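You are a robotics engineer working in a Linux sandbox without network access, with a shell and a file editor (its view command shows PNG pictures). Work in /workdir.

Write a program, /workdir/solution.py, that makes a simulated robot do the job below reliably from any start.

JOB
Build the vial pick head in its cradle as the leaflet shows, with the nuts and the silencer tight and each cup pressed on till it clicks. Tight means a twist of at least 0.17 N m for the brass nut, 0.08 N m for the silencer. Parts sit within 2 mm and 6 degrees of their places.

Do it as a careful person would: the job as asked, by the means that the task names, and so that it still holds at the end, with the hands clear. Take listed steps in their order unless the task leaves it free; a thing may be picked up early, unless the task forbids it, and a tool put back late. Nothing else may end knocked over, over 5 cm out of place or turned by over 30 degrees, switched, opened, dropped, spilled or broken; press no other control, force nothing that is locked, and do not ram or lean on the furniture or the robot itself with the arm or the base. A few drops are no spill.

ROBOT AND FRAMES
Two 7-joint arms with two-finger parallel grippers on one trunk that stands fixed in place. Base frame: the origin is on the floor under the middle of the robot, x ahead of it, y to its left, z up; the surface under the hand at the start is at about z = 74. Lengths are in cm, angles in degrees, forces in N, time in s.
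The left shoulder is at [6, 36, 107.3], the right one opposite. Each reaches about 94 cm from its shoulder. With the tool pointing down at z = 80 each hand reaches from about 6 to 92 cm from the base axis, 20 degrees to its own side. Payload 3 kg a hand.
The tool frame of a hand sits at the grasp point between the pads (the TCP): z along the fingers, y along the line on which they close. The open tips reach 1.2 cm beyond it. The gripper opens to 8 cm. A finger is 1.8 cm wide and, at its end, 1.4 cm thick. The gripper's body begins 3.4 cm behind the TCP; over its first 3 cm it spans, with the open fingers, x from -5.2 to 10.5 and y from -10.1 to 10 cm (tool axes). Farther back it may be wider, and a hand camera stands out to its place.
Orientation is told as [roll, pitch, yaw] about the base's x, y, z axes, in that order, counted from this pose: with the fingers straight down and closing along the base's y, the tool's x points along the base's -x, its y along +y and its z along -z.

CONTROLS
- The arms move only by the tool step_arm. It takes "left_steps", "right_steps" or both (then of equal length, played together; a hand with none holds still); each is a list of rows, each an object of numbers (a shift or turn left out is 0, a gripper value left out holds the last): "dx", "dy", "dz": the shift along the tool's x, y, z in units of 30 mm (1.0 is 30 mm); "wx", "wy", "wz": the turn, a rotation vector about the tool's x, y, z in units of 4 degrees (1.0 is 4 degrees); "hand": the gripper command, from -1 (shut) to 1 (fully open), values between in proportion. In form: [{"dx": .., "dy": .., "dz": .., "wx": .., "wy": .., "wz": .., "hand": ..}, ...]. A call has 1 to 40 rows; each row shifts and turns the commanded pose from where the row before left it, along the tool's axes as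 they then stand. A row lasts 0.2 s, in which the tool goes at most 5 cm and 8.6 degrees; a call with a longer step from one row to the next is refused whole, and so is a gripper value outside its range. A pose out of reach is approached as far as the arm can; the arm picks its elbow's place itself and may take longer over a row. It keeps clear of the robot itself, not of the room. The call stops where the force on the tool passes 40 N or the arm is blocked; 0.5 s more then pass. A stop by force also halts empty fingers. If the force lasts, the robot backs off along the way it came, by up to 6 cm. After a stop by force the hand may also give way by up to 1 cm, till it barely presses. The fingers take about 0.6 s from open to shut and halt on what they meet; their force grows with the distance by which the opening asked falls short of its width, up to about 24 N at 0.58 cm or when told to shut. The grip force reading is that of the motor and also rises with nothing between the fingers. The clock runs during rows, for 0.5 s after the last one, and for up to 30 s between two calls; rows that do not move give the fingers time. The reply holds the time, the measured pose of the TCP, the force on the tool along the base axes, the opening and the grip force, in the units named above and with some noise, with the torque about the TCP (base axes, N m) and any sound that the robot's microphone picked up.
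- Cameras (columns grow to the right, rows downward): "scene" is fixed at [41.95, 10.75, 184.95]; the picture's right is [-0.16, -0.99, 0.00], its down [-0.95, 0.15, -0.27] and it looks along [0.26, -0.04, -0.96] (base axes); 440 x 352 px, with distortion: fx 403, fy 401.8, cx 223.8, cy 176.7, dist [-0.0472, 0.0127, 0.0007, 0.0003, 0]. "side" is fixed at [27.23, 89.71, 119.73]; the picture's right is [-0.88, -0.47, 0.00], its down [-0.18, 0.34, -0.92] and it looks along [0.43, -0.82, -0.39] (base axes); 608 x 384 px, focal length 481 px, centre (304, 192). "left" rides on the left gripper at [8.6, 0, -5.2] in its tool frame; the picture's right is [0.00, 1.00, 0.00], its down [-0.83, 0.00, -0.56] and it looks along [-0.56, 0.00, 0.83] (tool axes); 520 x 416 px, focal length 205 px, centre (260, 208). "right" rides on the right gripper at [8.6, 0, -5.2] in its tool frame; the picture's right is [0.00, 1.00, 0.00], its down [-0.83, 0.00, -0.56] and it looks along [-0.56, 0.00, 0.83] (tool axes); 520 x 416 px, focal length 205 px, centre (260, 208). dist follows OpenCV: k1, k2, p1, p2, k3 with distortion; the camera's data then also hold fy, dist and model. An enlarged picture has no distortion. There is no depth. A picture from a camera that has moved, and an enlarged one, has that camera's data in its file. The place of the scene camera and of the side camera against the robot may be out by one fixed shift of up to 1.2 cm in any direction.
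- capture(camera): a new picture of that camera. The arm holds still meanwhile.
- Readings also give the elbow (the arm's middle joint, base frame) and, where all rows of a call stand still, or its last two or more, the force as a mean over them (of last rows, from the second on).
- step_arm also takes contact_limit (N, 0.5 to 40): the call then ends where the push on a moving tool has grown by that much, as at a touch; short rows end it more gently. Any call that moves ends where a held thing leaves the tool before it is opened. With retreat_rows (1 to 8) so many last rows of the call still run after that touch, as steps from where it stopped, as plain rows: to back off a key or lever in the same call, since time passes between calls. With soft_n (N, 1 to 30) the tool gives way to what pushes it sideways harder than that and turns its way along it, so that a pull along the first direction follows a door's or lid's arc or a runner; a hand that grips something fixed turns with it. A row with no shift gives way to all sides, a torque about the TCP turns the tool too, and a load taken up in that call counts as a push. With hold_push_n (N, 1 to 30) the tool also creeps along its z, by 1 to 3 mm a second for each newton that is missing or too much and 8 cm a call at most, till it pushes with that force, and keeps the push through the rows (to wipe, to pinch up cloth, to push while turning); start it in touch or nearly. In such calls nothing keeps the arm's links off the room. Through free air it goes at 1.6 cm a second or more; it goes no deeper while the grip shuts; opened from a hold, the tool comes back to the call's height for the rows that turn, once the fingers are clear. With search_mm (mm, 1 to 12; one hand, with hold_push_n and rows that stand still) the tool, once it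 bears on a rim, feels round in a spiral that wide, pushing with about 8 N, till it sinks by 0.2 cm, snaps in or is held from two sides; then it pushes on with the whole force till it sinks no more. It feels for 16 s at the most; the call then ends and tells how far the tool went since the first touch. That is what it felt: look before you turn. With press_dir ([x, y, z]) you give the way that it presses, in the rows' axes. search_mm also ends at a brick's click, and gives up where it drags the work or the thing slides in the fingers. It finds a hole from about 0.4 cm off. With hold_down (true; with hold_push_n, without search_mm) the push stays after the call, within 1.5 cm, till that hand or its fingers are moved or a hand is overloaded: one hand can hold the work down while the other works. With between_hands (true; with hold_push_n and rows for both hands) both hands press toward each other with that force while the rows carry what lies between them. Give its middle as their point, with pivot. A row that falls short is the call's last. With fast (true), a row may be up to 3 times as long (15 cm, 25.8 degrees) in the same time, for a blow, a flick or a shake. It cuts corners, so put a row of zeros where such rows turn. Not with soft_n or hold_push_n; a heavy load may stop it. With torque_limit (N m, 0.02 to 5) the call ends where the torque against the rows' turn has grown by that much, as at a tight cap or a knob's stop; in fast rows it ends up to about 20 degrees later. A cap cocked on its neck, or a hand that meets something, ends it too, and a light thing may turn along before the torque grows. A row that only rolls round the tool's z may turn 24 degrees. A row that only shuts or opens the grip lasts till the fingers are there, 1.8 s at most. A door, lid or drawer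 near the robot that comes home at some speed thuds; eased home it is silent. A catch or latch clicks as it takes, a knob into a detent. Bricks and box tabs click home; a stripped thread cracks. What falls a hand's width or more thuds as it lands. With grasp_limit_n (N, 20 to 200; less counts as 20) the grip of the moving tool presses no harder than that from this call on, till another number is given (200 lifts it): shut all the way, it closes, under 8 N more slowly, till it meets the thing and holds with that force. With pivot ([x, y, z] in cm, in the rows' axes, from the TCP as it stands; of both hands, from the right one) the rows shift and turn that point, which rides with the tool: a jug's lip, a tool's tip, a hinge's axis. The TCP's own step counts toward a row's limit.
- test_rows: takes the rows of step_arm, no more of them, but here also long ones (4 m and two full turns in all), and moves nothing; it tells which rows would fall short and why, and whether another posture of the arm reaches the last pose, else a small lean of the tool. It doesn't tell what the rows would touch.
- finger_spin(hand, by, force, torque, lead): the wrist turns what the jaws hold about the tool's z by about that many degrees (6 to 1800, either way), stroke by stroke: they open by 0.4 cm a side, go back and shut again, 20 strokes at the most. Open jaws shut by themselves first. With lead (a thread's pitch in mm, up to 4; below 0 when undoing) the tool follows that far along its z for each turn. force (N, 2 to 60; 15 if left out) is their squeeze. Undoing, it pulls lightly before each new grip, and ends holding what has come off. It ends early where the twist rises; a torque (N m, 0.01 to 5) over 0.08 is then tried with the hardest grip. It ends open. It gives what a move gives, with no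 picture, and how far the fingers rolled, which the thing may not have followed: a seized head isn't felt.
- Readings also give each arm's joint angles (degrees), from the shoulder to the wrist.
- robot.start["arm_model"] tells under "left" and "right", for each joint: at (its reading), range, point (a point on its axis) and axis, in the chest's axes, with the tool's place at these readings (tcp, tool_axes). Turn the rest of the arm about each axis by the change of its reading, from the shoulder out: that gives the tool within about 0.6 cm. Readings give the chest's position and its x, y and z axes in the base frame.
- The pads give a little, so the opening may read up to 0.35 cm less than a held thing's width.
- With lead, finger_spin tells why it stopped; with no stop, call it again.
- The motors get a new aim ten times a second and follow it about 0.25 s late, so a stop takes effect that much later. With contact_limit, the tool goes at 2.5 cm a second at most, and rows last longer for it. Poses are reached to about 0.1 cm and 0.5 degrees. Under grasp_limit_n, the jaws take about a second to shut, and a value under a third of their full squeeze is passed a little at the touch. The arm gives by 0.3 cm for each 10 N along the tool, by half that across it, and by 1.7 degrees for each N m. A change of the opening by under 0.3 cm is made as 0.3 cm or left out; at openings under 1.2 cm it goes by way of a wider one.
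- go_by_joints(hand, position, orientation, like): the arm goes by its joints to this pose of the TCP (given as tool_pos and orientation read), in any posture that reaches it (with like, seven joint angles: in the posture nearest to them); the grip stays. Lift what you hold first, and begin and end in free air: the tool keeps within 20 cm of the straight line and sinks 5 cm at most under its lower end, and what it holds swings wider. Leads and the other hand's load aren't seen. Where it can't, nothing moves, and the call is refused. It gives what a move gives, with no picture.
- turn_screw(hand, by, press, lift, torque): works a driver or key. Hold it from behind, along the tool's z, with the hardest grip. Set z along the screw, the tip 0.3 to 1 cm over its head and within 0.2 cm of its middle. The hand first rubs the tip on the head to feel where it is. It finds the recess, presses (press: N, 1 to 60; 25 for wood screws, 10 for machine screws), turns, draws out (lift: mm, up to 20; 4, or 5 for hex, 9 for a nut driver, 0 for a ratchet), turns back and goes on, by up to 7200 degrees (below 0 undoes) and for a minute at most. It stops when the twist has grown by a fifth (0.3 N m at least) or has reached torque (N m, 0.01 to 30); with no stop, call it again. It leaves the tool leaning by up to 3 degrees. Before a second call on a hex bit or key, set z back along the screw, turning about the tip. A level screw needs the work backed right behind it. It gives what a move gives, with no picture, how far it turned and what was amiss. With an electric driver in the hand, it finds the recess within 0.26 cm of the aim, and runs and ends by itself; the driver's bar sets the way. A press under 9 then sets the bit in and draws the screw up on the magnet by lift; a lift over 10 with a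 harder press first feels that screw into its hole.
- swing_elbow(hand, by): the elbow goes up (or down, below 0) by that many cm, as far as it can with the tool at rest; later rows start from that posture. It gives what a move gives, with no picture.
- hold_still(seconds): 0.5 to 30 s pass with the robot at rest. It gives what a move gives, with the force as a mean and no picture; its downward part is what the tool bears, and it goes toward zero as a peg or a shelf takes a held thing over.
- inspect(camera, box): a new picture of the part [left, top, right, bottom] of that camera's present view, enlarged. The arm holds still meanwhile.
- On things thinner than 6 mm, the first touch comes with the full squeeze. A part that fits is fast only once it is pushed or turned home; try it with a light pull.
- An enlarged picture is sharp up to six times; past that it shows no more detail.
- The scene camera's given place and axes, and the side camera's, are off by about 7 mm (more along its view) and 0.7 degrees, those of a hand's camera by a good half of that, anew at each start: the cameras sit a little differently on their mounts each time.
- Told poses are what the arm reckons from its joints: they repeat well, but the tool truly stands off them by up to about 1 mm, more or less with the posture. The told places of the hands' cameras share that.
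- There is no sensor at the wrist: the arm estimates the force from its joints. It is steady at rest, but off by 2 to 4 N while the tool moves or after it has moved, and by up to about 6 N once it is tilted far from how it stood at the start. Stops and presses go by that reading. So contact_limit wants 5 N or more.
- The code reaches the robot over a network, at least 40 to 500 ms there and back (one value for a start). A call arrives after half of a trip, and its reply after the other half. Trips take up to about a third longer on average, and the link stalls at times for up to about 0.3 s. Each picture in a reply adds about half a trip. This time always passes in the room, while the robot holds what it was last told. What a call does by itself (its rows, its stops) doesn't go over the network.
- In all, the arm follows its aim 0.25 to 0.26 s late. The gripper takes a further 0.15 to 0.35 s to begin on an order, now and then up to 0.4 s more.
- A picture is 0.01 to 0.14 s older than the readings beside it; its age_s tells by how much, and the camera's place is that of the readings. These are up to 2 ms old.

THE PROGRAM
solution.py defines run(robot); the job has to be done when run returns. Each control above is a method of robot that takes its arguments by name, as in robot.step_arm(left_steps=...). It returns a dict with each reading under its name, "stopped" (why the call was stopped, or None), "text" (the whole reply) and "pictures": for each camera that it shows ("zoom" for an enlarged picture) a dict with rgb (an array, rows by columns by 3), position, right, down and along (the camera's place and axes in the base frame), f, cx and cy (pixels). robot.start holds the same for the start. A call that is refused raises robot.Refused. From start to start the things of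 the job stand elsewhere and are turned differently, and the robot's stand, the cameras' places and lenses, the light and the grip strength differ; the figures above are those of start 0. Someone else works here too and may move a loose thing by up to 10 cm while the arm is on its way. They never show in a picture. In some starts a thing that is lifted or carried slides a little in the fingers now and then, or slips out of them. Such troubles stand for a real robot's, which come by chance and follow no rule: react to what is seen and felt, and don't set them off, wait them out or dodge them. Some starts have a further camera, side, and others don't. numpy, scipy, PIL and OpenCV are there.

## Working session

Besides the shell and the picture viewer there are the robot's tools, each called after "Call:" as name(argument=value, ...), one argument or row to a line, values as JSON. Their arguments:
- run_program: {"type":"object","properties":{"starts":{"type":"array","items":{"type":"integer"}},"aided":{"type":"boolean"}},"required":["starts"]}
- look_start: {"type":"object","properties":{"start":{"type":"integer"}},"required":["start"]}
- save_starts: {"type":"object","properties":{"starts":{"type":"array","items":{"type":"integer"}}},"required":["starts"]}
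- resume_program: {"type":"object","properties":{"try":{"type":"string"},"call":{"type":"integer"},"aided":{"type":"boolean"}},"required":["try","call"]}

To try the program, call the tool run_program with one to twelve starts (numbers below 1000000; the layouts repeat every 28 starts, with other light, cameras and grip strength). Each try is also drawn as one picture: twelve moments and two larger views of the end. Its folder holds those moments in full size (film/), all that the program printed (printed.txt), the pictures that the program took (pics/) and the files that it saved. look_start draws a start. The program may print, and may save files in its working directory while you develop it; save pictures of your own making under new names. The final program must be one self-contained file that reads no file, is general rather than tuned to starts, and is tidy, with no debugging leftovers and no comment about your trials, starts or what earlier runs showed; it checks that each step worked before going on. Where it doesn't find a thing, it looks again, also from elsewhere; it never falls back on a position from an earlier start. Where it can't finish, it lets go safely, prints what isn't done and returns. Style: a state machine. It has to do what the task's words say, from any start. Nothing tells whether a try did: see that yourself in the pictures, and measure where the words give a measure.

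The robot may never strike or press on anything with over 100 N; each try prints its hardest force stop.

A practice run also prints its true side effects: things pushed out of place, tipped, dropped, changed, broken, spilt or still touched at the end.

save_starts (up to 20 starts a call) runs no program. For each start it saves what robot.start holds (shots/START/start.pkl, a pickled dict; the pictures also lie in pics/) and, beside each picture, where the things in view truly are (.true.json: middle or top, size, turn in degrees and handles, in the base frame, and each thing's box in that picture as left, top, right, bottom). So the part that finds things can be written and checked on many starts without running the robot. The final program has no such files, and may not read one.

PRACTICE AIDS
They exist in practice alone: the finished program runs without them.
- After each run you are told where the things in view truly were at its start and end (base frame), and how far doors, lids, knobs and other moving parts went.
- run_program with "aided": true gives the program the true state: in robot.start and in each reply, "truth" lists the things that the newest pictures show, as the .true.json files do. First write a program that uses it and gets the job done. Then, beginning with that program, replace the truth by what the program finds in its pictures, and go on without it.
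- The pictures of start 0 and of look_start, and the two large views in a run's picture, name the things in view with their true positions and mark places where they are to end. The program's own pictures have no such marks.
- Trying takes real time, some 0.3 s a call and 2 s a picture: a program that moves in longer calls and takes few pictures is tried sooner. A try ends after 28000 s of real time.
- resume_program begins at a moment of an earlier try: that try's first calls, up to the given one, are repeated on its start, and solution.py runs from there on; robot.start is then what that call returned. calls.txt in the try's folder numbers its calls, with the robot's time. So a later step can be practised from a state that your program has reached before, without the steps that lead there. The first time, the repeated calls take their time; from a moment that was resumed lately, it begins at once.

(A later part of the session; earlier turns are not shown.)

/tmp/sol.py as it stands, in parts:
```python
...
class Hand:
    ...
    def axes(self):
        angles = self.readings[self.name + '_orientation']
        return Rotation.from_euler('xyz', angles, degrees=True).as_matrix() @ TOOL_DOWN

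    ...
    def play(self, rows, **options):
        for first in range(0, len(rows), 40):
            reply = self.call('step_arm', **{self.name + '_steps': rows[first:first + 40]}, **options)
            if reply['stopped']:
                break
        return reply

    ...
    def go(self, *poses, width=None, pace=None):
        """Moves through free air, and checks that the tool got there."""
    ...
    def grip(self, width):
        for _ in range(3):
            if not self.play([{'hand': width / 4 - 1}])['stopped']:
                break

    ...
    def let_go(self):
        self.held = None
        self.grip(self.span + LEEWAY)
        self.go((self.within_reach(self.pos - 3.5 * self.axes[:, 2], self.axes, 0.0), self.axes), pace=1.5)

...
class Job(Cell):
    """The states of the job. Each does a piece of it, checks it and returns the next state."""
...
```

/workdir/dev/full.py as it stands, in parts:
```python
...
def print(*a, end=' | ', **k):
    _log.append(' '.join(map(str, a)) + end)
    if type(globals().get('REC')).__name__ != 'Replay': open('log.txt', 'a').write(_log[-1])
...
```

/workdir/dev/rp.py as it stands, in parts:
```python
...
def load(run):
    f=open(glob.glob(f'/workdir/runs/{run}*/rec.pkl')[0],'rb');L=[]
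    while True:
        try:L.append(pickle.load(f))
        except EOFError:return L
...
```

```bash
cd /workdir; cat dev/src/50_cell.py
```

```text
# ---------------------------------------------------------------- handling

@dataclass(frozen=True)
class Place:
    """Where a part belongs: its station on the manifold, and its foot's height as it enters and when it is home."""
    shape: Shape
    station: float
    mouth: float
    home: float

    def part(self, manifold):
        foot = manifold.point(self.station, up=self.home)
        if self.shape is PLATE:
            return Plate(foot + PLATE_SIZE[2] * UP, manifold.along)
        return Part(self.shape, foot, UP, max(0.0, -self.home))


@dataclass
class Grasp:
    """A pose of a hand at a part, and how awkward it is."""
    cost: float
    hand: Hand
    part: object
    pos: np.ndarray
    axes: np.ndarray

    @property
    def span(self):
        return self.part.span(self.axes[:, 1])


def grasp_point(part, axes):
    """Where the tool holds a part, high enough to keep the fingertips off what the part rests on."""
    if part.upright:
        point = part.point(part.shape.grip_height)
    elif part.tilt > 160:
        point = part.middle - 0.75 * at_height(axes[:, 2], 0)
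    elif abs(part.axis @ axes[:, 1]) > 0.7:
        point = part.middle
    else:
        point = part.point(max(part.shape.grip_height, 1.6))
    return at_height(point, max(point[2], part.ground[2] + tip_depth(axes) + 0.12))


class Cell:
    """What is known of the bench, and the moves of the two hands over it."""

    def __init__(self, robot):
        readings = dict(robot.start)
        self.left, self.right = Hand(robot, 'left', readings), Hand(robot, 'right', readings)
        self.bench = BENCH_GUESS
        self.leaflet = np.empty((0, 3))
        self.rack = None
        self.loose, self.filled, self.doubtful = [], [], []
        self.aim, self.failed_aims = ('', UP, TOOL_DOWN), []

    def other(self, hand):
        return self.right if hand is self.left else self.left

    def fitter_of(self, shape):
        return self.right if shape is SILENCER else self.left

    def supports(self):
        """The rack and the cradle's base, on which a part may land as on the bench, each as (top, size)."""
        manifold = self.left.manifold
        base = Bar(manifold.point(CRADLE_MIDDLE, up=CRADLE_TOP), manifold.along)
        return [(bar, size) for bar, size in ((self.rack, RACK_SIZE), (base, CRADLE_SIZE)) if bar]

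    def assembly(self):
        """Points on the manifold and on what has been fitted to it."""
        manifold = self.left.manifold
        return np.vstack([manifold_skin(manifold), *(place.part(manifold).skin() for place in self.filled)])

    def obstacles(self, without=None):
        """Points on everything that stands on the bench but the leaflet."""
        return np.vstack([self.assembly(), *(bar.skin(size) for bar, size in self.supports()),
                          *(part.skin() for part in self.loose if part is not without)])

    def lose_track(self, part, message):
        """Forgets a part and notes that its place needs another look."""
        self.loose.remove(part)
        self.doubtful.append(part.foot)
        raise Trouble(message)

    # ---- getting about

    def park(self, hand):
        home = hand.shoulder + (34, 4 * hand.side, -6)
        if np.linalg.norm(hand.pos - home) > 2:
            over = max(hand.pos[2], self.bench + 14)
            hand.travel(home, tool_axes(-25 * hand.side), over)

    def travel(self, hand, pos, axes, width=None):
        """Takes a hand to a pose, over whatever stands on the way, once the other one is out of it."""
        self.park(self.other(hand))
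        self.aim, over = (hand.name, pos, axes), self.bench + 16
        if self.left.manifold is not None:
            points = self.obstacles()
            gaps = gaps_to_path(points, hand.pos, pos)
            hang, span = hand.load_size(axes)
            body = max(body_depth(hand.axes), body_depth(axes))
            over = 1.5 + max(points[gaps < span + 2, 2].max(initial=self.bench + 1) + hang,
                             points[gaps < 16, 2].max(initial=self.bench) + body)
        hand.travel(pos, axes, over, width)

    def mishaps(self, hand, pos, axes):
        """How often a step has lately failed with the hand in about this pose."""
        return sum(name == hand.name and level_gap(pos, there) < 4.5 and np.trace(axes.T @ then) > 2.85
                   for name, there, then in self.failed_aims)

    def overlook(self, hand, place, height=24.0):
        """A wide picture with that place of the bench in its middle, below the fingers."""
        axes = tool_axes(0.0, (0, -12, 0))
        pos = hand.within_reach(at_height(place, self.bench + height) - (0.55 * height - 2, 0, 0), axes)
        self.travel(hand, pos, axes, 8.0)
        return hand.look()

    # ---- finding loose parts

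    def ground_at(self, view, pixel):
        """The place on which a part rests whose middle is seen at this pixel."""
        for bar, size in self.supports():
            if bar.covers(place := view.on_level(pixel, bar.top[2] + 1.0), size):
                return place - UP
        return view.on_level(pixel, self.bench + 1.0) - UP

    def take_stock(self, hand, view, centre, radius):
        """Brings the list of nuts, spacers and cups around a place up to date with a wide picture."""
        screens = np.vstack([self.leaflet, self.assembly()])
        patches = [(tint, self.ground_at(view, pixel)) for tint, pixel in coloured_patches(view, self.bench + 1.0)]
        patches = [(tint, ground) for tint, ground in patches
                   if level_gap(ground, centre) < radius and not view.screened(ground + UP, screens)]
        for part in [part for part in self.loose if part.shape.tint]:
            others = [(tint, ground) for tint, ground in patches
                      if tint != part.shape.tint or level_gap(ground, part.middle) > 0.8]
            if len(others) == len(patches) and level_gap(part.foot, centre) < radius - 1 and view.sees(part.middle):
                self.loose.remove(part)
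            patches = others
        for tint, ground in patches:
            shapes = [shape for shape in (NUT, SPACER, CUP) if shape.tint == tint]
            self.note(*recognise(hand.look(around([ground + UP], 2.2)), shapes, ground, 0.9), GOOD_FIT)

    def seek(self, hand, view, shapes, centre):
        """Looks for a stem or the silencer outside the rack's holes, wherever the picture shows something unknown."""
        screens = np.vstack([self.leaflet, self.assembly(), *(part.skin() for part in self.loose)])
        spots = Plan(view, self.bench + 1.0, centre - 22, centre + 22, 0.12).busy_spots()
        grounds = [self.ground_at(view, view.project(spot)) for spot in spots if not view.screened(spot, screens)]
        for ground in grounds[:8]:
            if self.note(*recognise(hand.look(around([ground + UP], 4.2)), shapes, ground, 2.2), 0.6):
                break

    def note(self, part, share, least):
        """Lists a part if it fits well enough and is not known yet; tells whether it did."""
        print('note', part.shape.name, part.middle, round(part.tilt), round(heading(part.axis)), round(share, 2))
        new = share > least and all(level_gap(part.ground, known.ground) > 1.0 for known in self.loose)
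        if new:
            self.loose.append(part)
        return new

    def read_rack(self, hand, rack):
        """Lists the stems and the silencer that stand in the rack."""
        self.rack, self.loose = rack, [part for part in self.loose if not part.sunk]
        for half in (RACK_STATIONS[:3], RACK_STATIONS[3:]):
            view = hand.look(around([rack.point(s, up=up) for s in half for up in (0, 4)], 1.8))
            for station in half:
                fits = [fit_resting(Part(shape, rack.point(station, up=-shape.spigot), UP, shape.spigot), view, 0.5)
                        for shape in (STEM, SILENCER)]
                self.loose += [part for part, share in fits if share > GOOD_FIT][:1]

    # ---- picking up

    def best_grasp(self, hand, part, options, opening=None):
        """Of poses given as (cost, place, axes), the one that is cheapest with its reach and its room, or None."""
        rated = [Grasp(cost + 2 * max(0.0, 1.2 - spare) + 1.5 * self.mishaps(hand, pos, axes), hand, part, pos, axes)
                 for cost, pos, axes in options
                 if (spare := hand.spare_reach(pos, axes)) > 0.15 and hand.spare_turn(yaw_and_lean(axes)[0], pos) > 6]
        floor, obstacles = part.ground[2], np.vstack([self.obstacles(part), self.leaflet])
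        obstacles, best = obstacles[obstacles[:, 2] > floor + 0.15], None
        for grasp in sorted(rated, key=lambda grasp: grasp.cost):
            if best and grasp.cost >= best.cost:
                break
            room = hand.room(grasp.pos, grasp.axes, grasp.span + LEEWAY if opening is None else opening, obstacles, floor)
            grasp.cost += 8 * max(0.0, 1.0 - room)
            if room > 0.25 and (best is None or grasp.cost < best.cost):
                best = grasp
        return best

    def plan_grasp(self, hand, part, may_lean=True):
        """The grasp of a part with the most room and the least lean, or None."""
        if not part.upright:
            return self.plan_righting(hand, part) if may_lean else None
        if part.sunk:
            liked = hand.unwrap(heading(self.rack.along) + 40, part.foot)
        else:
            liked = heading(hand.manifold.along) + 30 if hand is self.left else heading(part.foot - hand.shoulder)
        options = []
        for yaw in range(0, 360, 10):
            for pitch in range(-30, STEEPEST_PITCH, 5) if may_lean else (0,):
                for roll in (0, -7, 7, -14, 14) if pitch > 30 else (0,):
                    axes = pitched_axes(yaw, pitch, roll)
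                    cost = abs(hand.unwrap(yaw, part.foot) - liked) / 150 + abs(pitch) / 25 + abs(roll) / 4
                    options.append((cost, grasp_point(part, axes), axes))
        return self.best_grasp(hand, part, options)

    def plan_righting(self, hand, part):
        """The grasp of a fallen part from which the hand can turn it the most toward upright, or None."""
        options = []
        for yaw in range(0, 360, 15) if part.tilt > 160 else heading(part.axis) + np.arange(0, 360, 90):
            for pitch in range(STEEPEST_PITCH, -31, -4):
                axes = pitched_axes(yaw, pitch)
                pos = grasp_point(part, axes)
                _, tilt, rock = release_pitch(part.seen_from(axes, pos))
                options.append((tilt / 10 + rock / 15 + abs(pitch) / 50 + abs(part.axis @ axes[:, 1]), pos, axes))
        return self.best_grasp(hand, part, options)

    def pick(self, grasp):
        """Measures a part from close by and takes it."""
        hand, part, name, back = grasp.hand, grasp.part, grasp.part.shape.name, -grasp.axes[:, 2]
        self.travel(hand, grasp.pos + HOVER * back, grasp.axes, grasp.span + LEEWAY)
        hand.settle()
        seen, share = fit_resting(part, hand.look_at(part, 1.0), 0.8)
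        print('pick', name, round(seen.tilt), round(share, 2))
        if share < GOOD_FIT:
            self.lose_track(part, f'a {name} is not where it was seen')
        part.foot, part.axis = seen.foot, seen.axis
        point = grasp_point(part, hand.axes)
        if hand.feel(point + (HOVER - 1) * back, point, force=9):
            self.lose_track(part, f'the {hand.name} hand met something on its way down to a {name}')
        self.take_hold(grasp)
        held = replace(part, sunk=0.0).seen_from(hand.axes, hand.pos)
        axis = unit(held.axis * ((0, 1, 0) if abs(held.axis[1]) > 0.7 else (1, 0, 1)))
        hand.held = Part(part.shape, held.middle * (1, 0, 1) - axis * part.shape.height / 2, axis)
        hand.lift(part.sunk + 0.8)

    def take_hold(self, grasp):
        """Shuts the fingers on a part; a soft one is held lightly, so that it stays round."""
        hand, part = grasp.hand, grasp.part
        hand.span, hand.taken_at = grasp.span, (hand.pos, hand.axes)
        hand.grip(hand.span - 0.35 if part.shape.soft else 0.0)
        if not hand.holds(part.shape):
            self.lose_track(part, f'the {hand.name} hand missed a {part.shape.name}')
        self.loose.remove(part)

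    def check_hold(self, hand, view):
        """Measures how the part lies in the fingers; tells whether it was seen."""
        if hand.held.shape.soft:
            hand.held.pinch = (0.0, max(0.0, 1 - (hand.width + 0.04) / hand.span), 0.0)
        seen, share = fit_part(hand.carried, [view], hand.axes * (0.04, 0.03, 0.1))
        if share < SURE_FIT:
            slid = fit_part(hand.carried, [view], hand.axes * (0.1, 0.03, 0.4), 4.0, 0.8, hand.axes[:, 0])
            seen, share = slid if slid[1] > share + 0.1 else (seen, share)
        print('hold', hand.axes.T @ (seen.foot - hand.carried.foot), round(seen.tilt, 1), round(share, 2))
        if share > GOOD_FIT:
            hand.held = seen.seen_from(hand.axes, hand.pos)
        return share > GOOD_FIT

    # ---- putting down

    def release_pose(self, hand, spot, yaw):
        """The pose of the tool in which the held part comes to rest on a spot, upright if the hand can turn so far."""
        axes = pitched_axes(yaw, release_pitch(hand.held)[0])
        offset = hand.held.moved(axes, np.zeros(3)).ground
        return spot - at_height(offset, min(offset[2], -tip_depth(axes))), axes

    def is_free(self, hand, spot, pos, axes, obstacles):
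        return (gaps_to_path(obstacles, spot, spot).min() > (2.0 if hand.held.shape.height < 3 else 3.0)
                and hand.room(pos, axes, hand.span + LEEWAY, obstacles, -np.inf) > 0.7)

    def free_drops(self, hand, clearance):
        """Free spots of the bench for the held part, each with a yaw of the tool; roomy and near ones first."""
        obstacles, manifold = self.obstacles(), hand.manifold
        front = np.sign(np.cross(UP, manifold.along) @ (hand.shoulder - manifold.top))
        spots = [at_height(manifold.point(station, front * across), self.bench)
                 for station in np.arange(-20, 40, 1.5) for across in np.arange(9, 20, 1.5)]
        options = [(level_gap(spot, manifold.point(4, front * 13)) + 5 * max(0.0, clearance - gap), spot)
                   for spot in spots if (gap := gaps_to_path(obstacles, spot, spot).min()) > 3.1]
        for _, spot in sorted(options, key=lambda option: option[0]):
            for yaw in yaw_and_lean(hand.axes)[0] + np.array(sorted(range(-160, 181, 20), key=abs)):
                pos, axes = self.release_pose(hand, spot, yaw)
                if (hand.spare_reach(pos, axes) > 2.5 and hand.spare_turn(yaw, pos) > 6
                        and not self.mishaps(hand, pos, axes) and self.is_free(hand, spot, pos, axes, obstacles)):
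                    yield spot, yaw

    def plan_drop(self, hand):
        """A free spot and a yaw, if possible such that the held part can then be fitted or turned further up."""
        shape, tilt = hand.held.shape, release_pitch(hand.held)[1]
        drops = self.free_drops(hand, 8.0 if tilt else 3.8)
        if tilt == 0:
            drops = (drop for drop in drops if self.fitter_of(shape).spare_reach(drop[0] + UP) > 2.5)
        drops = list(islice(drops, 100 if tilt else 1))
        if not drops:
            raise Trouble('there is no free spot on the bench')
        for spot, yaw in drops if tilt else ():
            lying = heading(self.release_pose(hand, spot, yaw)[1] @ hand.held.axis)
            part = resting(shape, spot, turn(min(shape.fallen, key=lambda t: abs(t - tilt)) * bearing(lying + 90)) @ UP)
            grasps = (self.plan_righting(taker, part) for taker in (self.left, self.right))
            if any(grasp and grasp.cost < tilt / 10 - 1 for grasp in grasps):
                return spot, yaw
        return drops[0]

    def put_down(self, hand):
        """Sets the held part on the bench, as near to upright as the hand can turn it."""
        if hand.held.shape is PLATE:
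            return self.put_back(hand)
        spot, yaw = self.plan_drop(hand)
        self.travel(hand, *self.release_pose(hand, spot + 2.6 * UP, yaw))
        self.take_stock(hand, hand.look(), spot, 6.5)
        if not self.is_free(hand, spot, *self.release_pose(hand, spot, yaw), self.obstacles()):
            raise Trouble('the spot for putting down is taken')
        self.check_hold(hand, hand.look_at(hand.carried, 0.8))
        self.set_down(hand, *self.release_pose(hand, spot, yaw))
        if release_pitch(hand.held)[1] == 0:
            self.loose.append(resting(hand.held.shape, at_height(hand.carried.foot, self.bench)))
        else:
            self.doubtful.append(spot)
        hand.let_go()

    def put_back(self, hand):
        """Sets the held part down where it was taken."""
        pos, axes = hand.taken_at
        self.travel(hand, hand.within_reach(pos + 2.6 * UP, axes, 0.0), axes)
        self.set_down(hand, pos, axes)
        self.doubtful.append(pos)
        hand.let_go()

    def set_down(self, hand, pos, axes):
        hand.go((pos + 0.7 * UP, axes))
        hand.feel(pos - 0.4 * UP, force=6, pace=0.3)
        if hand.pos[2] > pos[2] + 0.5:
            raise Trouble(f'the {hand.held.shape.name} did not come down on the bench')

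    # ---- dragging what cannot be taken where it is

    def plan_nudge(self, part):
        """The short way that takes a part the farthest from everything else, but not toward the bench's edge."""
        obstacles = np.vstack([self.obstacles(part), self.leaflet])
        obstacles = obstacles[(obstacles[:, 2] > part.ground[2] + 0.15) & (obstacles[:, 2] < self.bench + 6)]

        def gap(shift):
            ends = part.foot + shift, part.point(part.shape.height) + shift
            return min(gaps_to_path(obstacles, *ends).min(), (part.middle + shift)[0] - BENCH_EDGE)

        return max((3.6 * bearing(angle) for angle in range(0, 360, 15)), key=lambda way: gap(way / 2) + gap(way))

    def plan_touch(self, hand, part, tops, shift):
        """The pose in which the shut fingers best press on one of these points and then make this shift, or None."""
        obstacles, options = np.vstack([self.obstacles(part), self.leaflet]), []
        for top, yaw, pitch in product(tops, range(0, 360, 15), range(-45, 46, 5)):
            axes = pitched_axes(yaw, pitch)
            pos = top - axes @ (-0.8 * np.clip(pitch / 10, -1, 1), 0, 1.1)
            if min(hand.spare_reach(pos + way, axes) for way in (-0.4 * UP, shift)) > 0.5 and all(
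                    hand.room(pos + share * shift, axes, 0.0, obstacles, self.bench) > 0.6 for share in (0.5, 1)):
                cost = level_gap(top, tops[0]) / 4 + abs(pitch) / 30 + abs(hand.unwrap(yaw, pos)) / 250
                options.append((cost + 0.5 * abs(axes[:, 1] @ np.cross(UP, unit(shift))), pos, axes))
        return self.best_grasp(hand, part, options, 0.0)

    def drag(self, part, tops, shift):
        """Draws a part along with the tips of the shut fingers pressed on one of these points of its top."""
        touch = self.plan_touch(self.left, part, tops, shift) or self.plan_touch(self.right, part, tops, shift)
        if touch is None:
            self.lose_track(part, f'the {part.shape.name} cannot be reached')
        hand = touch.hand
        self.travel(hand, touch.pos + 2.0 * UP, touch.axes, 0.0)
        if not hand.feel(touch.pos - 0.8 * UP, force=7, pace=0.3) or hand.pos[2] > touch.pos[2] + 0.6:
            self.lose_track(part, f'the fingers did not come down on the {part.shape.name}')
        start = hand.pos - 0.15 * UP
        hand.play(hand.rows([(start, hand.axes), (start + shift, hand.axes)], 0.8))
        self.loose.remove(part)
        self.doubtful.append(part.foot + shift)
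        hand.go((hand.pos + 3 * UP, hand.axes))

    # ---- the keeper plate

    def plan_plate_grasp(self, plate, shift=0.0):
        """The upright grasp of the plate by its middle, or None."""
        hand, pos = self.left, plate.top + shift + 0.35 * UP
        options = [(1.0 - way * plate.along @ hand.manifold.along, pos, tool_axes(heading(way * plate.along)))
                   for way in (1, -1)]
        return self.best_grasp(hand, plate, options) if hand.spare_reach(pos) > 0.8 else None

    def plan_plate_shift(self, plate):
        """The shortest free way over the bench to where the plate can be taken."""
        obstacles = np.vstack([self.obstacles(plate), self.leaflet])
        obstacles = obstacles[obstacles[:, 2] < self.bench + 2]

        def gap(shift):
            ends = (plate.point(station) + shift for station in (-9, 9))
            return gaps_to_path(obstacles, *ends).min() - 2.2

        least, inward = min(1.0, gap(0) - 0.05), heading(self.left.shoulder - plate.top)
        for length in np.arange(2.0, 25.0):
            for angle in sorted(range(-80, 81, 10), key=abs):
                shift = length * bearing(inward + angle)
                if (self.left.spare_reach(plate.top + shift) > 2.0 and gap(shift) > 1.2
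                        and all(gap(share * shift) > least for share in np.linspace(0.1, 0.9, 9))
                        and self.plan_plate_grasp(plate, shift)):
                    return shift
        raise Trouble('there is no free way to draw the plate nearer')

    def pick_plate(self, grasp):
        hand, plate = grasp.hand, grasp.part
        self.travel(hand, hand.within_reach(grasp.pos + HOVER * UP, grasp.axes, 0.3), grasp.axes, grasp.span + LEEWAY)
        hand.settle()
        seen, share = fit_plate(plate, hand.look(plate.skin(PLATE_SIZE * (0.7, 1.4, 1))), (1, 1, 0.05), (3.0, 0.05))
        if share < 0.5:
            self.lose_track(plate, 'the keeper plate is not where it was seen')
        plate.top, plate.along = seen.top, seen.along * np.sign(-seen.along @ grasp.axes[:, 0])
        pos, axes = at_height(plate.top, grasp.pos[2]), tool_axes(heading(plate.along))
        hand.go((pos + 2.5 * UP, axes))
        if hand.feel(pos, force=9):
            self.lose_track(plate, 'the left hand met something on its way down to the keeper plate')
        self.take_hold(grasp)
        along = hand.axes.T @ -at_height(hand.axes[:, 0], 0)
        hand.held = Plate(plate.seen_from(hand.axes, hand.pos).top * (1, 0, 1), along)
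        hand.lift(1.0)
```

```bash
cd /workdir; cat dev/src/60_job.py; cat dev/full.py dev/rec.py dev/build.sh dev/fallen.py
```

```text
# ---------------------------------------------------------------- the job

class State(Enum):
    CALIBRATE = auto()
    SURVEY = auto()
    GATHER = auto()
    RELAY = auto()
    FETCH = auto()
    INSERT = auto()
    FASTEN = auto()
    CONFIRM = auto()
    RECOVER = auto()
    FINISH = auto()
    DONE = auto()


# The places in the order of the leaflet.
PLACES = [*(Place(STEM, station, 0.0, -1.4) for station in STEM_HOLES),
          Place(PLATE, 0.0, STEM_TOP, PLATE_TOP - PLATE_SIZE[2]),
          *(Place(NUT, station, STUD_TOP, PLATE_TOP) for station in STUDS),
          Place(SILENCER, PORT, 0.0, -0.75),
          *(Place(SPACER, station, STEM_TOP, PLATE_TOP) for station in STEM_HOLES),
          *(Place(CUP, station, STEM_TOP, BARB_FOOT) for station in STEM_HOLES)]
THREADS = {NUT: (1.0, 0.25), SILENCER: (0.907, 0.13)}  # pitch in mm, twist to tighten to
LOOKOUTS = ((-3, -27), (-1, 24), (-12, 0), (8, -18), (-10, -38), (8, 10), (-10, 34), (8, 30))  # from the manifold
MOST_TROUBLES, MOST_STEPS = 12, 120  # without a further part being fitted


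class Job(Cell):
    """The states of the job. Each does a piece of it, checks it and returns the next state."""

    def __init__(self, robot):
        super().__init__(robot)
        self.seated = None  # the part that has been left at the present place, till it is confirmed
        self.tightened = False
        self.troubles = self.steps = 0
        self.remarks = []

    @property
    def open_places(self):
        return [place for place in PLACES if place not in self.filled]

    @property
    def place(self):
        return self.open_places[0]

    @property
    def fitter(self):
        return self.fitter_of(self.place.shape)

    @property
    def holder(self):
        return next((hand for hand in (self.left, self.right) if hand.held), None)

    def missing(self):
        """The shapes of which fewer are known than are still to be fitted."""
        return set(Counter(place.shape for place in self.open_places) - Counter(part.shape for part in self.loose))

    def step(self, state):
        """Runs a state and returns the next one."""
        self.steps += 1
        if self.troubles > MOST_TROUBLES or self.steps > MOST_STEPS:
            state = State.FINISH
        try:
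            return getattr(self, state.name.lower())()
        except Trouble as trouble:
            print(f'{state.name.lower()}: {trouble}')
            self.troubles += 1
            self.failed_aims.append(self.aim)
            return State.RECOVER

    # ---- getting ready

    def calibrate(self):
        left, right = self.left, self.right
        if left.manifold is None:
            for x, y in ((66, 12), (70, 25), (66, -2), (58, 12), (66, 40), (60, -15)):
                self.travel(left, np.array([x, y, BENCH_GUESS + 23]), tool_axes(0))
                rough = spot_manifold(left)
                if rough:
                    break
            else:
                raise Trouble('the manifold was not found')
            calibrate_camera(left, rough)
            self.bench = left.manifold.top[2] - MANIFOLD_HEIGHT
            self.survey_from(left.manifold.point(-24))
        self.travel(right, right.within_reach(left.manifold.point(PORT, up=20)), tool_axes(25))
        calibrate_camera(right, left.manifold)
        return State.SURVEY

    def survey_from(self, place):
        hand = self.right if place[1] < 0 else self.left
        view = self.overlook(hand, place)
        if not len(self.leaflet):
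            self.leaflet = spot_leaflet(view, self.bench, self.left.manifold.top)
        if PLATE in self.missing() and (plate := spot_plate(view, self.bench + PLATE_SIZE[2])):
            self.loose.append(plate)
        if self.missing() & {STEM, SILENCER} and (rack := spot_rack(view, self.bench)):
            self.read_rack(hand, rack)
        self.take_stock(hand, view, place, 35)
        if self.rack and (shapes := self.missing() & {STEM, SILENCER}):
            self.seek(hand, view, shapes, place)

    def search(self):
        """Looks where something has changed, and then from more and more places till every part is found."""
        while self.doubtful:
            self.survey_from(self.doubtful.pop())
        for x, y in LOOKOUTS:
            if self.missing():
                self.survey_from(self.left.manifold.top + (x, y, 0))

    def survey(self):
        self.search()
        if all(part.shape is not self.place.shape for part in self.loose):
            raise Trouble(f'no {self.place.shape.name} was found')
        return State.GATHER

    def gather(self):
        """Takes with the right hand a part that the left one does not reach, the nearest first."""
        far = [part for part in self.loose if part.shape.tint and self.left.spare_reach(part.middle) < 1.0]
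        for part in sorted(far, key=lambda part: level_gap(part.foot, self.right.shoulder)):
            if grasp := self.plan_grasp(self.right, part):
                self.pick(grasp)
                return State.RELAY
        return State.FETCH

    def relay(self):
        self.put_down(self.holder)
        return State.SURVEY

    # ---- the leaflet's steps

    def fetch(self):
        """Takes the next part with the hand that is to fit it, or else so that it can be put where that hand can."""
        shape = self.place.shape
        parts = sorted((part for part in self.loose if part.shape is shape),
                       key=lambda part: level_gap(part.foot, self.left.manifold.top))
        if not parts:
            return State.SURVEY
        if shape is PLATE:
            return self.fetch_plate(parts[0])
        for part in parts:
            if grasp := self.plan_grasp(self.fitter, part, may_lean=False):
                self.pick(grasp)
                return State.INSERT
        grasps = [grasp for hand in (self.left, self.right) for part in parts if (grasp := self.plan_grasp(hand, part))]
        if grasps:
            self.pick(min(grasps, key=lambda grasp: grasp.cost))
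            return State.RELAY
        shift = self.plan_nudge(parts[0])
        self.drag(parts[0], [at_height(parts[0].middle, parts[0].skin()[:, 2].max()) - 0.15 * shift], shift)
        return State.SURVEY

    def fetch_plate(self, plate):
        if grasp := self.plan_plate_grasp(plate):
            self.pick_plate(grasp)
            return State.INSERT
        self.drag(plate, [plate.point(station) for station in (0, -2.5, 2.5, -5, 5, -7, 7)], self.plan_plate_shift(plate))
        return State.SURVEY

    def work_axes(self, hand):
        """The tool's axes at the manifold: the fingers close across it."""
        return tool_axes(heading(hand.manifold.along * hand.side))

    def upright_pose(self, hand, foot, axes):
        """The pose of the tool, next to these axes, in which the held part stands upright on that point."""
        lean = swing(axes @ hand.held.axis, UP)
        if np.linalg.norm(lean) > 1.0:
            axes = turn(lean) @ axes
        return foot - axes @ hand.held.foot, axes

    def offer(self, hand, place):
        """Brings the held part right over its place."""
        mouth = hand.manifold.point(place.station, up=place.mouth)
        self.travel(hand, *self.upright_pose(hand, mouth + 1.5 * UP, self.work_axes(hand)))
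        hand.settle()
        view = hand.look(around(np.vstack([hand.carried.skin(), mouth - UP * (place.shape is NUT)]), 0.9))
        if not self.check_hold(hand, view):
            raise Trouble(f'the {place.shape.name} is not seen in the {hand.name} hand')
        if place.shape is NUT:
            stud, share = fit_part(Part(STUD, mouth - STUD.height * UP, UP), [view], (0.2, 0.2, 0.02), reach=0.25)
            seen = stud.point(STUD.height) if share > GOOD_FIT else None
        else:
            seen = fit_hole(view, mouth, STEM.bore[0] if place.mouth else 0.49)
        print('mouth', None if seen is None else seen - mouth)
        mouth = mouth if seen is None else seen
        hand.align(*self.upright_pose(hand, mouth + 0.3 * UP, hand.axes), hand.held.foot)

    def offer_plate(self, hand, place):
        manifold, axes = hand.manifold, self.work_axes(hand)
        top = manifold.point(0, up=place.mouth + PLATE_SIZE[2])
        self.travel(hand, top + UP - axes @ hand.held.top, axes)
        hand.settle()
        view = hand.look(hand.carried.skin(PLATE_SIZE * (0.7, 1.2, 1)))
        seen, share = fit_plate(hand.carried, view, (0.3, 0.3, 0.25), (1.0, 3.0))
        print('plate', hand.axes.T @ (seen.top - hand.carried.top), seen.along, round(share, 2))
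        if share < 0.5:
            raise Trouble('the keeper plate is not seen in the left hand')
        hand.held = seen.seen_from(hand.axes, hand.pos)
        axes = turn(swing(seen.along, manifold.along)) @ hand.axes
        hand.align(top + 0.2 * UP - axes @ hand.held.top, axes, hand.held.top)

    def short_of_home(self, hand, place):
        return hand.carried.foot[2] - hand.manifold.top[2] - place.home

    def lower(self, hand, place, force):
        """Lowers the held part toward its home till it meets that force; returns by how much it is short."""
        hand.feel(hand.pos - (self.short_of_home(hand, place) + 0.1 + 0.03 * force) * UP, force=force, pace=0.3)
        print('short', round(self.short_of_home(hand, place), 2))
        return self.short_of_home(hand, place)

    def insert(self):
        """Sets the held part into its hole or over its pin, as far as it goes without force."""
        hand, place = self.fitter, self.place
        (self.offer_plate if place.shape is PLATE else self.offer)(hand, place)
        loose_fit = place.shape in (STEM, PLATE, SPACER)
        allowed = 0.3 if loose_fit else place.mouth - place.home - 0.15
        hand.sounds = ''
        if self.lower(hand, place, 8 if loose_fit else 6) > allowed:
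            hand.feel_for_hole()
            if self.lower(hand, place, 6) > allowed:
                raise Trouble(f'the {place.shape.name} does not go in')
        self.seated = replace(hand.carried, pinch=np.zeros(3)) if place.shape.soft else hand.carried
        if place.shape not in THREADS:
            hand.let_go()
        return State.CONFIRM if loose_fit else State.FASTEN

    def fasten(self):
        """Screws the part that sits at the place tight, or presses it home."""
        hand, place = self.fitter, self.place
        if place.shape in THREADS:
            self.screw(hand, place)
            return State.CONFIRM
        for _ in range(3):
            self.press_top(hand, place)
            if place.shape is not CUP or 'snap' in hand.sounds or 'click' in hand.sounds:
                return State.CONFIRM
        self.remarks.append(f'the cup at {place.station:+} cm was not heard to click')
        return State.CONFIRM

    def screw(self, hand, place):
        shape, (lead, twist) = place.shape, THREADS[place.shape]
        height = place.part(hand.manifold).point(shape.grip_height)[2] + 0.1
        if not hand.held:
            pos = self.seated.point(shape.grip_height)
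            self.travel(hand, pos + 3 * UP, self.work_axes(hand), shape.grip_width + LEEWAY)
            if hand.feel(pos):
                raise Trouble(f'the {hand.name} hand met something on its way down to the {shape.name}')
        hand.held, hand.span = None, shape.grip_width
        for _ in range(5):
            reply = hand.call('finger_spin', hand=hand.name, by=1800, force=15, torque=twist, lead=lead)
            print('spin', reply['fingers rolled'], reply['stopped'], hand.pos, hand.sounds)
            if reply['stopped']:
                break
            hand.align(at_height(self.seated.foot, height), tool_axes(yaw_and_lean(hand.axes)[0]), slack=0.15)
        hand.let_go()
        if 'twist' not in (reply['stopped'] or ''):
            raise Trouble(f'the {shape.name} did not come tight')
        self.tightened = True

    def press_top(self, hand, place):
        """Presses on the part's top with the shut fingers."""
        home = place.part(hand.manifold)
        top = home.top if place.shape is PLATE else at_height(self.seated.foot, home.point(place.shape.height)[2])
        if level_gap(hand.pos, top) > 0.5:
            self.travel(hand, top + 4 * UP, self.work_axes(hand))
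        hand.grip(0.0)
        hand.go((at_height(top, max(top[2], self.seated.skin()[:, 2].max()) + 1.6), self.work_axes(hand)))
        hand.feel(top, force=32, pace=0.3)
        print('pressed', hand.pos - top, hand.readings[hand.name + '_force'], hand.sounds)
        hand.go((hand.pos + 2.5 * UP, hand.axes), width=4.0)

    def measure(self, hand, place):
        """The part at a place as a picture shows it, and how well it fits."""
        home = place.part(hand.manifold)
        if place.shape is PLATE:
            view = hand.look(home.skin(PLATE_SIZE * (0.7, 1.2, 1)))
            seen, share = fit_plate(home, view, (0.1, 0.1, 0.3), (0.5, 1.0), 0.0)
            share += 0.15  # the stems hide some of its edges
        else:
            view = hand.look_at(home, 0.8)
            seen, share = fit_part(home, [view], (0.04, 0.04, 0.15))
            if share < 0.85:
                high = fit_part(home, [view], (0.04, 0.04, 0.6), 2.0, 0.9, hand.axes[:, 0])
                seen, share = high if high[1] > share + 0.1 else (seen, share)
        print('confirm', place.shape.name, place.station, seen.foot - home.foot, round(share, 2))
        return seen, share

    def confirm(self):
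        """Checks in a picture that the part is home. A poor picture counts only if the part is nowhere else."""
        hand, place = self.fitter, self.place
        home, (seen, share) = place.part(hand.manifold), self.measure(hand, place)
        for twist in (0, 60):
            if share < GOOD_FIT:
                axes = turn(UP * twist * hand.side) @ self.work_axes(hand)
                above = at_height(home.foot, hand.manifold.top[2] + 8)
                self.travel(hand, hand.within_reach(above, axes, 0.5), axes, 5.0)
                hand.settle()
                seen, share = max((seen, share), self.measure(hand, place), key=lambda fit: fit[1])
        if share < GOOD_FIT:
            self.doubtful.append(home.foot)
            self.search()
            if share < WEAK_FIT or place.shape not in self.missing():
                self.seated, self.tightened = None, False
                raise Trouble(f'the {place.shape.name} is not at its place')
        self.seated = seen
        if seen.foot[2] - home.foot[2] > 0.2 or (place.shape in THREADS and not self.tightened):
            self.troubles += 2
            return State.FASTEN
        self.filled.append(place)
        self.seated, self.tightened, self.troubles, self.steps, self.failed_aims = None, False, 0, 0, []
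        return State.FETCH if self.open_places else State.FINISH

    # ---- when something has gone wrong, and at the end

    def back_off(self, hand):
        """Leaves a part that sits at its place, notes whether the hand has lost its part, and lifts the hand clear."""
        if hand.held and self.seated:
            hand.let_go()
        if hand.held:
            hand.settle()
        if hand.held and not hand.holds(hand.held.shape):
            hand.held = None
            self.doubtful.append(hand.pos)
        if hand.pos[2] < self.bench + 12:
            if not hand.held:
                hand.grip(min(hand.width + LEEWAY, 8.0))
            hand.go((hand.within_reach(hand.pos + 3 * UP, hand.axes, 0.0), hand.axes), pace=1.0)

    def recover(self):
        """Gets the hands clear and goes on from what they hold; a hold that fails twice is taken anew."""
        for hand in (self.left, self.right):
            self.back_off(hand)
        if self.right.manifold is None:
            return State.CALIBRATE
        if self.seated:
            return State.CONFIRM
        hand = self.holder
        if hand is None:
            return State.SURVEY
        fits = hand is self.fitter and hand.held.shape is self.place.shape
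        upright = hand.held.shape is PLATE or hand.held.axis[2] < -0.95
        return State.INSERT if fits and upright and self.troubles % 2 else State.RELAY

    def finish(self):
        """Sets down what is still held, takes the hands clear and tells what is not done."""
        for hand in sorted((self.left, self.right), key=lambda hand: hand.pos[2]):
            for action in (self.back_off, self.put_down, self.put_back, self.park):
                try:
                    if hand.held or action in (self.back_off, self.park):
                        action(hand)
                except Trouble as trouble:
                    self.remarks.append(str(trouble))
        for name, count in Counter(place.shape.name for place in self.open_places).items():
            print(f'not done: {count} x {name}')
        for remark in self.remarks:
            print(f'note: {remark}')
        print(f'{len(self.filled)} of {len(PLACES)} parts are fitted.')
        return State.DONE


def run(robot):
    job, state = Job(robot), State.CALIBRATE
    while state is not State.DONE:
        state = job.step(state)
_run = run
def _wrap(name):
    f = getattr(Job, name)
    def g(self):
        if type(REC).__name__ != 'Replay': _pickle.dump(snap(self), open(f'snap_{REC.n + OFFSET}_{name}.pkl', 'wb'))
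        globals()['JOB'] = self
        if name in STOP_AT or len(self.filled) >= STOP_FILLED: raise SystemError('stop')
        print(('\n' if name in ('fetch', 'gather') else '') + f'[{REC.n} {self.left.readings["time_s"]:.0f}s {name}]', end=' '); return f(self)
    setattr(Job, name, g)
OFFSET = globals().get('OFFSET', 0); STOP_AT = globals().get('STOP_AT', ()); STOP_FILLED = globals().get('STOP_FILLED', 99)
if 'SNAP' in globals():
    def _first(self):
        unsnap(self, SNAP); return State[FIRST]
    Job.calibrate = _first
for _s in State:
    _n = _s.name.lower()
    if _n != 'done' and not (_n == 'calibrate' and 'SNAP' in globals()): _wrap(_n)
import builtins as _bi
_log = []
def print(*a, end=' | ', **k):
    _log.append(' '.join(map(str, a)) + end)
    if type(globals().get('REC')).__name__ != 'Replay': open('log.txt', 'a').write(_log[-1])
def run(robot):
    dev_main(robot, _run)
    j = globals().get('JOB'); _bi.print('filled', len(j.filled), ''.join(_log)[-300:])


# ================= dev only
import pickle as _pickle, time as _time, traceback as _tb
np.set_printoptions(precision=2, suppress=True, linewidth=200)
class Rec:
    def __init__(s, robot):
        s.robot = robot; s.Refused = robot.Refused; s.start = robot.start; s.cost = {}; s.n = 0; s.truth = robot.start.get('truth')
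        s.f = open('rec.pkl', 'wb'); s.put('start', {}, robot.start)
    def put(s, name, kw, r):
        if isinstance(r, dict):
            r = dict(r)
            r['pictures'] = {k: dict(v, rgb=cv2.imencode('.png', np.asarray(v['rgb']))[1]) for k, v in (r.get('pictures') or {}).items()}
            if r.get('truth'): s.truth = r['truth']
        _pickle.dump((name, kw, r), s.f); s.f.flush()
    def __getattr__(s, name):
        def f(**kw):
            s.n += 1; t = _time.time()
            try: r = getattr(s.robot, name)(**kw)
            except s.robot.Refused as e:
                s.put(name, kw, str(e)); raise
            c = s.cost.setdefault(name, [0, 0]); c[0] += 1; c[1] += _time.time() - t
            s.put(name, kw, r); return r
        return f
def dev_main(robot, body):
    r = robot if type(robot).__name__ == 'Replay' else Rec(robot)
    globals()["REC"] = r; t = _time.process_time()
    try: body(r)
    except Exception: print(_tb.format_exc()[-1500:])
    print('calls', r.n, 'cpu %.0f' % (_time.process_time() - t), {k: (v[0], round(v[1])) for k, v in r.__dict__.get('cost', {}).items()})
_fit = fit_part
FITS = []
def fit_part(guess, views, *a, **k):
    p, share = _fit(guess, views, *a, **k); FITS.append((REC.n, views[-1], guess, p, share)); return p, share
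def _plain(o):
    if isinstance(o, Shape): return ('Shape', o.name.upper().split()[-1])
    if isinstance(o, (Part, Bar, Place)): return (type(o).__name__, {k: _plain(v) for k, v in o.__dict__.items()})
    if isinstance(o, list): return [_plain(v) for v in o]
    if isinstance(o, tuple): o = np.array(o)
    if isinstance(o, np.ndarray): return ('A', np.round(o, 4).tolist() if o.size < 100 else np.round(o, 1).tolist())
    return o.item() if isinstance(o, np.generic) else o
def _rich(o):
    if isinstance(o, list): return [_rich(v) for v in o]
    if not isinstance(o, tuple): return o
    if o[0] == 'Shape': return globals()[o[1]]
    if o[0] == 'A': return np.array(o[1], float) if len(o[1]) else np.empty((0, 3))
    return globals()[o[0]](**{k: _rich(v) for k, v in o[1].items()})
def snap(c):
    d = {k: _plain(v) for k, v in c.__dict__.items() if k not in ('left', 'right', 'aim', 'failed_aims')}
    for h in (c.left, c.right): d[h.name] = {k: _plain(getattr(h, k)) for k in ('mount', 'manifold', 'held', 'span')}
    return d
def unsnap(c, d):
    for k, v in d.items():
        if k in ('left', 'right'):
            for a, b in v.items(): setattr(getattr(c, k), a, _rich(b))
        else: setattr(c, k, _rich(v))
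#!/bin/bash
# usage: dev/build.sh [tail.py ...]
cd /workdir && cat dev/src/*.py "$@" > solution.py && python3 -m py_compile solution.py && wc -l solution.py

def _exp(self):
    L, R = self.left, self.right
    def right_up(shape):
        for _ in range(4):
            fallen = [p for p in self.loose if p.shape is shape and not p.upright]
            if not fallen: break
            grasps = [g for h in (L, R) if (g := self.plan_grasp(h, fallen[0]))]
            print('\nRIGHT', shape.name, [(g.hand.name, round(g.cost, 1), yaw_and_lean(g.axes)) for g in grasps])
            if not grasps: break
            try:
                self.pick(min(grasps, key=lambda g: g.cost)); print(REC.n, 'release', np.array(release_pitch(self.holder.held)))
                self.put_down(self.holder)
            except Trouble as t:
                print('TROUBLE', REC.n, t); self.failed_aims.append(self.aim)
                for h in (L, R): self.back_off(h)
                if self.holder: self.put_down(self.holder)
            self.search()
    self.put_down(L); self.search()
    right_up(NUT); right_up(STEM)
    # make an upside-down cup
    cup = min((p for p in self.loose if p.shape is CUP), key=lambda p: p.foot[1])
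    cup.foot, cup.axis = cup.point(2.05), -UP
    g = min((g for h in (L, R) if (g := self.plan_grasp(h, cup))), key=lambda g: g.cost)
    print('\nFAKE', REC.n); self.pick(g); self.put_down(self.holder); self.search()
    cup = next(p for p in self.loose if p.shape is CUP and not p.upright)
    cup.foot, cup.axis = cup.point(2.05), -cup.axis
    g = min((g for h in (L, R) if (g := self.plan_grasp(h, cup))), key=lambda g: g.cost)
    print('\nFAKE', REC.n, g.cost); self.pick(g); self.put_down(self.holder)
    cup = self.loose.pop(); print('\nCUP AT', cup.foot, REC.n)
    for place in ((66., 10, 74), (66., -10, 74), (72, 25, 74), (60, 0, 74)):
        h = L if place[1] > 0 else R
        self.overlook(h, np.array(place, float)); v = h.look(around([cup.middle], 2.2))
        print(REC.n, [round(fit_resting(resting(CUP, cup.foot, a), v, 0.9)[1], 2) for a in (UP, -UP)])
    g = self.plan_grasp(L, cup, False); self.travel(L, g.pos + HOVER * UP, g.axes, 2.8); L.settle(); v = L.look_at(cup, 1.0)
    print(REC.n, [round(fit_resting(resting(CUP, cup.foot, a), v, 0.9)[1], 2) for a in (UP, -UP)])
    self.overlook(L, np.array([66., 10, 74]))
    return State.DONE
def _exp2(self):
    try: return _exp(self)
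    except Trouble as t: print('TROUBLE', t); return State.DONE
Job.fetch = _exp2
```

```bash
cd /workdir/dev; grep -n "finger_spin" ../runs/019_start0/calls.txt | head; python3 - <<'E'
import pickle
for run in ('019_start0','019_start7'):
    f=open(f'../runs/{run}/rec.pkl','rb'); n=0
    while True:
        try: name,kw,r=pickle.load(f)
        except EOFError: break
        if name=='finger_spin':
            print(run,n,kw, {k:v for k,v in r.items() if k in('stopped','fingers rolled','heard') or 'torque' in k})
            if n<260 and run=='019_start0': print(r['text'][:900])
        n+=1
E
nproc; free -g
```

```text
273:273 505.9 s finger_spin
274:274 565.8 s finger_spin
275:275 611.3 s finger_spin
290:290 693.6 s finger_spin
291:291 753.3 s finger_spin
292:292 810.2 s finger_spin
322:322 922.1 s finger_spin
323:323 957.2 s finger_spin
019_start0 273 {'hand': 'left', 'by': 1800, 'force': 15, 'torque': 0.25, 'lead': 1.0} {'stopped': None, 'left_wrist_torque': [0.14, -0.02, -0.14], 'right_wrist_torque': [-0.23, 0.21, 0.04], 'fingers rolled': 1040.0}
019_start0 274 {'hand': 'left', 'by': 1800, 'force': 15, 'torque': 0.25, 'lead': 1.0} {'stopped': None, 'left_wrist_torque': [0.17, 0.04, 0.04], 'right_wrist_torque': [-0.05, 0.24, 0.0], 'fingers rolled': 900.0}
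019_start0 275 {'hand': 'left', 'by': 1800, 'force': 15, 'torque': 0.25, 'lead': 1.0} {'stopped': 'the twist at the wrist rose to the torque asked for', 'left_wrist_torque': [0.08, 0.08, -0.07], 'right_wrist_torque': [0.03, 0.13, 0.0], 'fingers rolled': 373.0}
019_start0 290 {'hand': 'left', 'by': 1800, 'force': 15, 'torque': 0.25, 'lead': 1.0} {'stopped': None, 'left_wrist_torque': [0.13, -0.03, -0.23], 'right_wrist_torque': [-0.08, 0.2, 0.07], 'fingers rolled': 1030.0}
019_start0 291 {'hand': 'left', 'by': 1800, 'force': 15, 'torque': 0.25, 'lead': 1.0} {'stopped': None, 'left_wrist_torque': [0.06, 0.07, 0.02], 'right_wrist_torque': [-0.11, 0.1, 0.06], 'fingers rolled': 900.0}
019_start0 292 {'hand': 'left', 'by': 1800, 'force': 15, 'torque': 0.25, 'lead': 1.0} {'stopped': 'the twist at the wrist rose to the torque asked for', 'left_wrist_torque': [0.18, -0.06, -0.1], 'right_wrist_torque': [-0.3, 0.11, 0.11], 'fingers rolled': 468.0}
019_start0 322 {'hand': 'right', 'by': 1800, 'force': 15, 'torque': 0.13, 'lead': 0.907} {'stopped': None, 'left_wrist_torque': [0.16, 0.13, 0.0], 'right_wrist_torque': [-0.1, 0.08, 0.2], 'fingers rolled': 1070.0}
019_start0 323 {'hand': 'right', 'by': 1800, 'force': 15, 'torque': 0.13, 'lead': 0.907} {'stopped': 'the twist at the wrist rose to the torque asked for', 'left_wrist_torque': [0.23, 0.05, 0.04], 'right_wrist_torque': [-0.07, 0.08, 0.03], 'fingers rolled': 312.0}
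019_start7 283 {'hand': 'left', 'by': 1800, 'force': 15, 'torque': 0.25, 'lead': 1.0} {'stopped': None, 'left_wrist_torque': [0.18, 0.15, -0.21], 'right_wrist_torque': [0.15, -0.13, -0.1], 'fingers rolled': 1040.0}
019_start7 284 {'hand': 'left', 'by': 1800, 'force': 15, 'torque': 0.25, 'lead': 1.0} {'stopped': None, 'left_wrist_torque': [0.06, -0.11, -0.04], 'right_wrist_torque': [0.05, 0.22, -0.13], 'fingers rolled': 900.0}
019_start7 285 {'hand': 'left', 'by': 1800, 'force': 15, 'torque': 0.25, 'lead': 1.0} {'stopped': 'the twist at the wrist rose to the torque asked for', 'left_wrist_torque': [0.17, 0.08, 0.01], 'right_wrist_torque': [-0.05, 0.15, 0.01], 'fingers rolled': 435.0}
019_start7 300 {'hand': 'left', 'by': 1800, 'force': 15, 'torque': 0.25, 'lead': 1.0} {'stopped': None, 'left_wrist_torque': [-0.19, 0.1, -0.06], 'right_wrist_torque': [0.06, -0.14, -0.07], 'fingers rolled': 1030.0}
019_start7 301 {'hand': 'left', 'by': 1800, 'force': 15, 'torque': 0.25, 'lead': 1.0} {'stopped': None, 'left_wrist_torque': [-0.03, 0.24, 0.01], 'right_wrist_torque': [-0.1, -0.04, 0.01], 'fingers rolled': 900.0}
019_start7 302 {'hand': 'left', 'by': 1800, 'force': 15, 'torque': 0.25, 'lead': 1.0} {'stopped': 'the twist at the wrist rose to the torque asked for', 'left_wrist_torque': [-0.04, 0.39, -0.06], 'right_wrist_torque': [-0.32, -0.1, 0.0], 'fingers rolled': 236.0}
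019_start7 334 {'hand': 'right', 'by': 1800, 'force': 15, 'torque': 0.13, 'lead': 0.907} {'stopped': None, 'left_wrist_torque': [0.26, -0.04, 0.05], 'right_wrist_torque': [-0.1, -0.19, -0.01], 'fingers rolled': 1070.0}
019_start7 335 {'hand': 'right', 'by': 1800, 'force': 15, 'torque': 0.13, 'lead': 0.907} {'stopped': 'the twist at the wrist rose to the torque asked for', 'left_wrist_torque': [0.15, 0.03, 0.04], 'right_wrist_torque': [0.03, 0.09, -0.02], 'fingers rolled': 312.0}
2
               total        used        free      shared  buff/cache   available
Mem:               3           0           3           0           0           3
Swap:              0           0           0
```

```bash
cd /workdir; cat > dev/tight.py <<'E'

_screw = Job.screw
def _screw2(self, hand, place):
    _screw(self, hand, place)
    hand.go((hand.pos + 3.5 * hand.axes[:, 2], hand.axes), pace=1.0)
    def sweep(n, d):
        out = []
        for _ in range(n):
            r = hand.play([{'wz': d / 4}])
            out.append((round(hand.readings[hand.name + '_orientation'][2], 1), r[hand.name + '_wrist_torque'][2]))
        return out
    hand.play([{'wz': -2.0}])
    print('\nFREE', sweep(14, 0.5))
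    hand.grip(0.0)
    print('\nGRIP', hand.readings[hand.name + '_grip_force'], sweep(22, 0.5), hand.sounds)
    hand.let_go()
Job.screw = _screw2
E
cp -r dev/src /tmp/src_v4; dev/build.sh dev/rec.py dev/tight.py dev/full.py
```

```text
1950 solution.py
```

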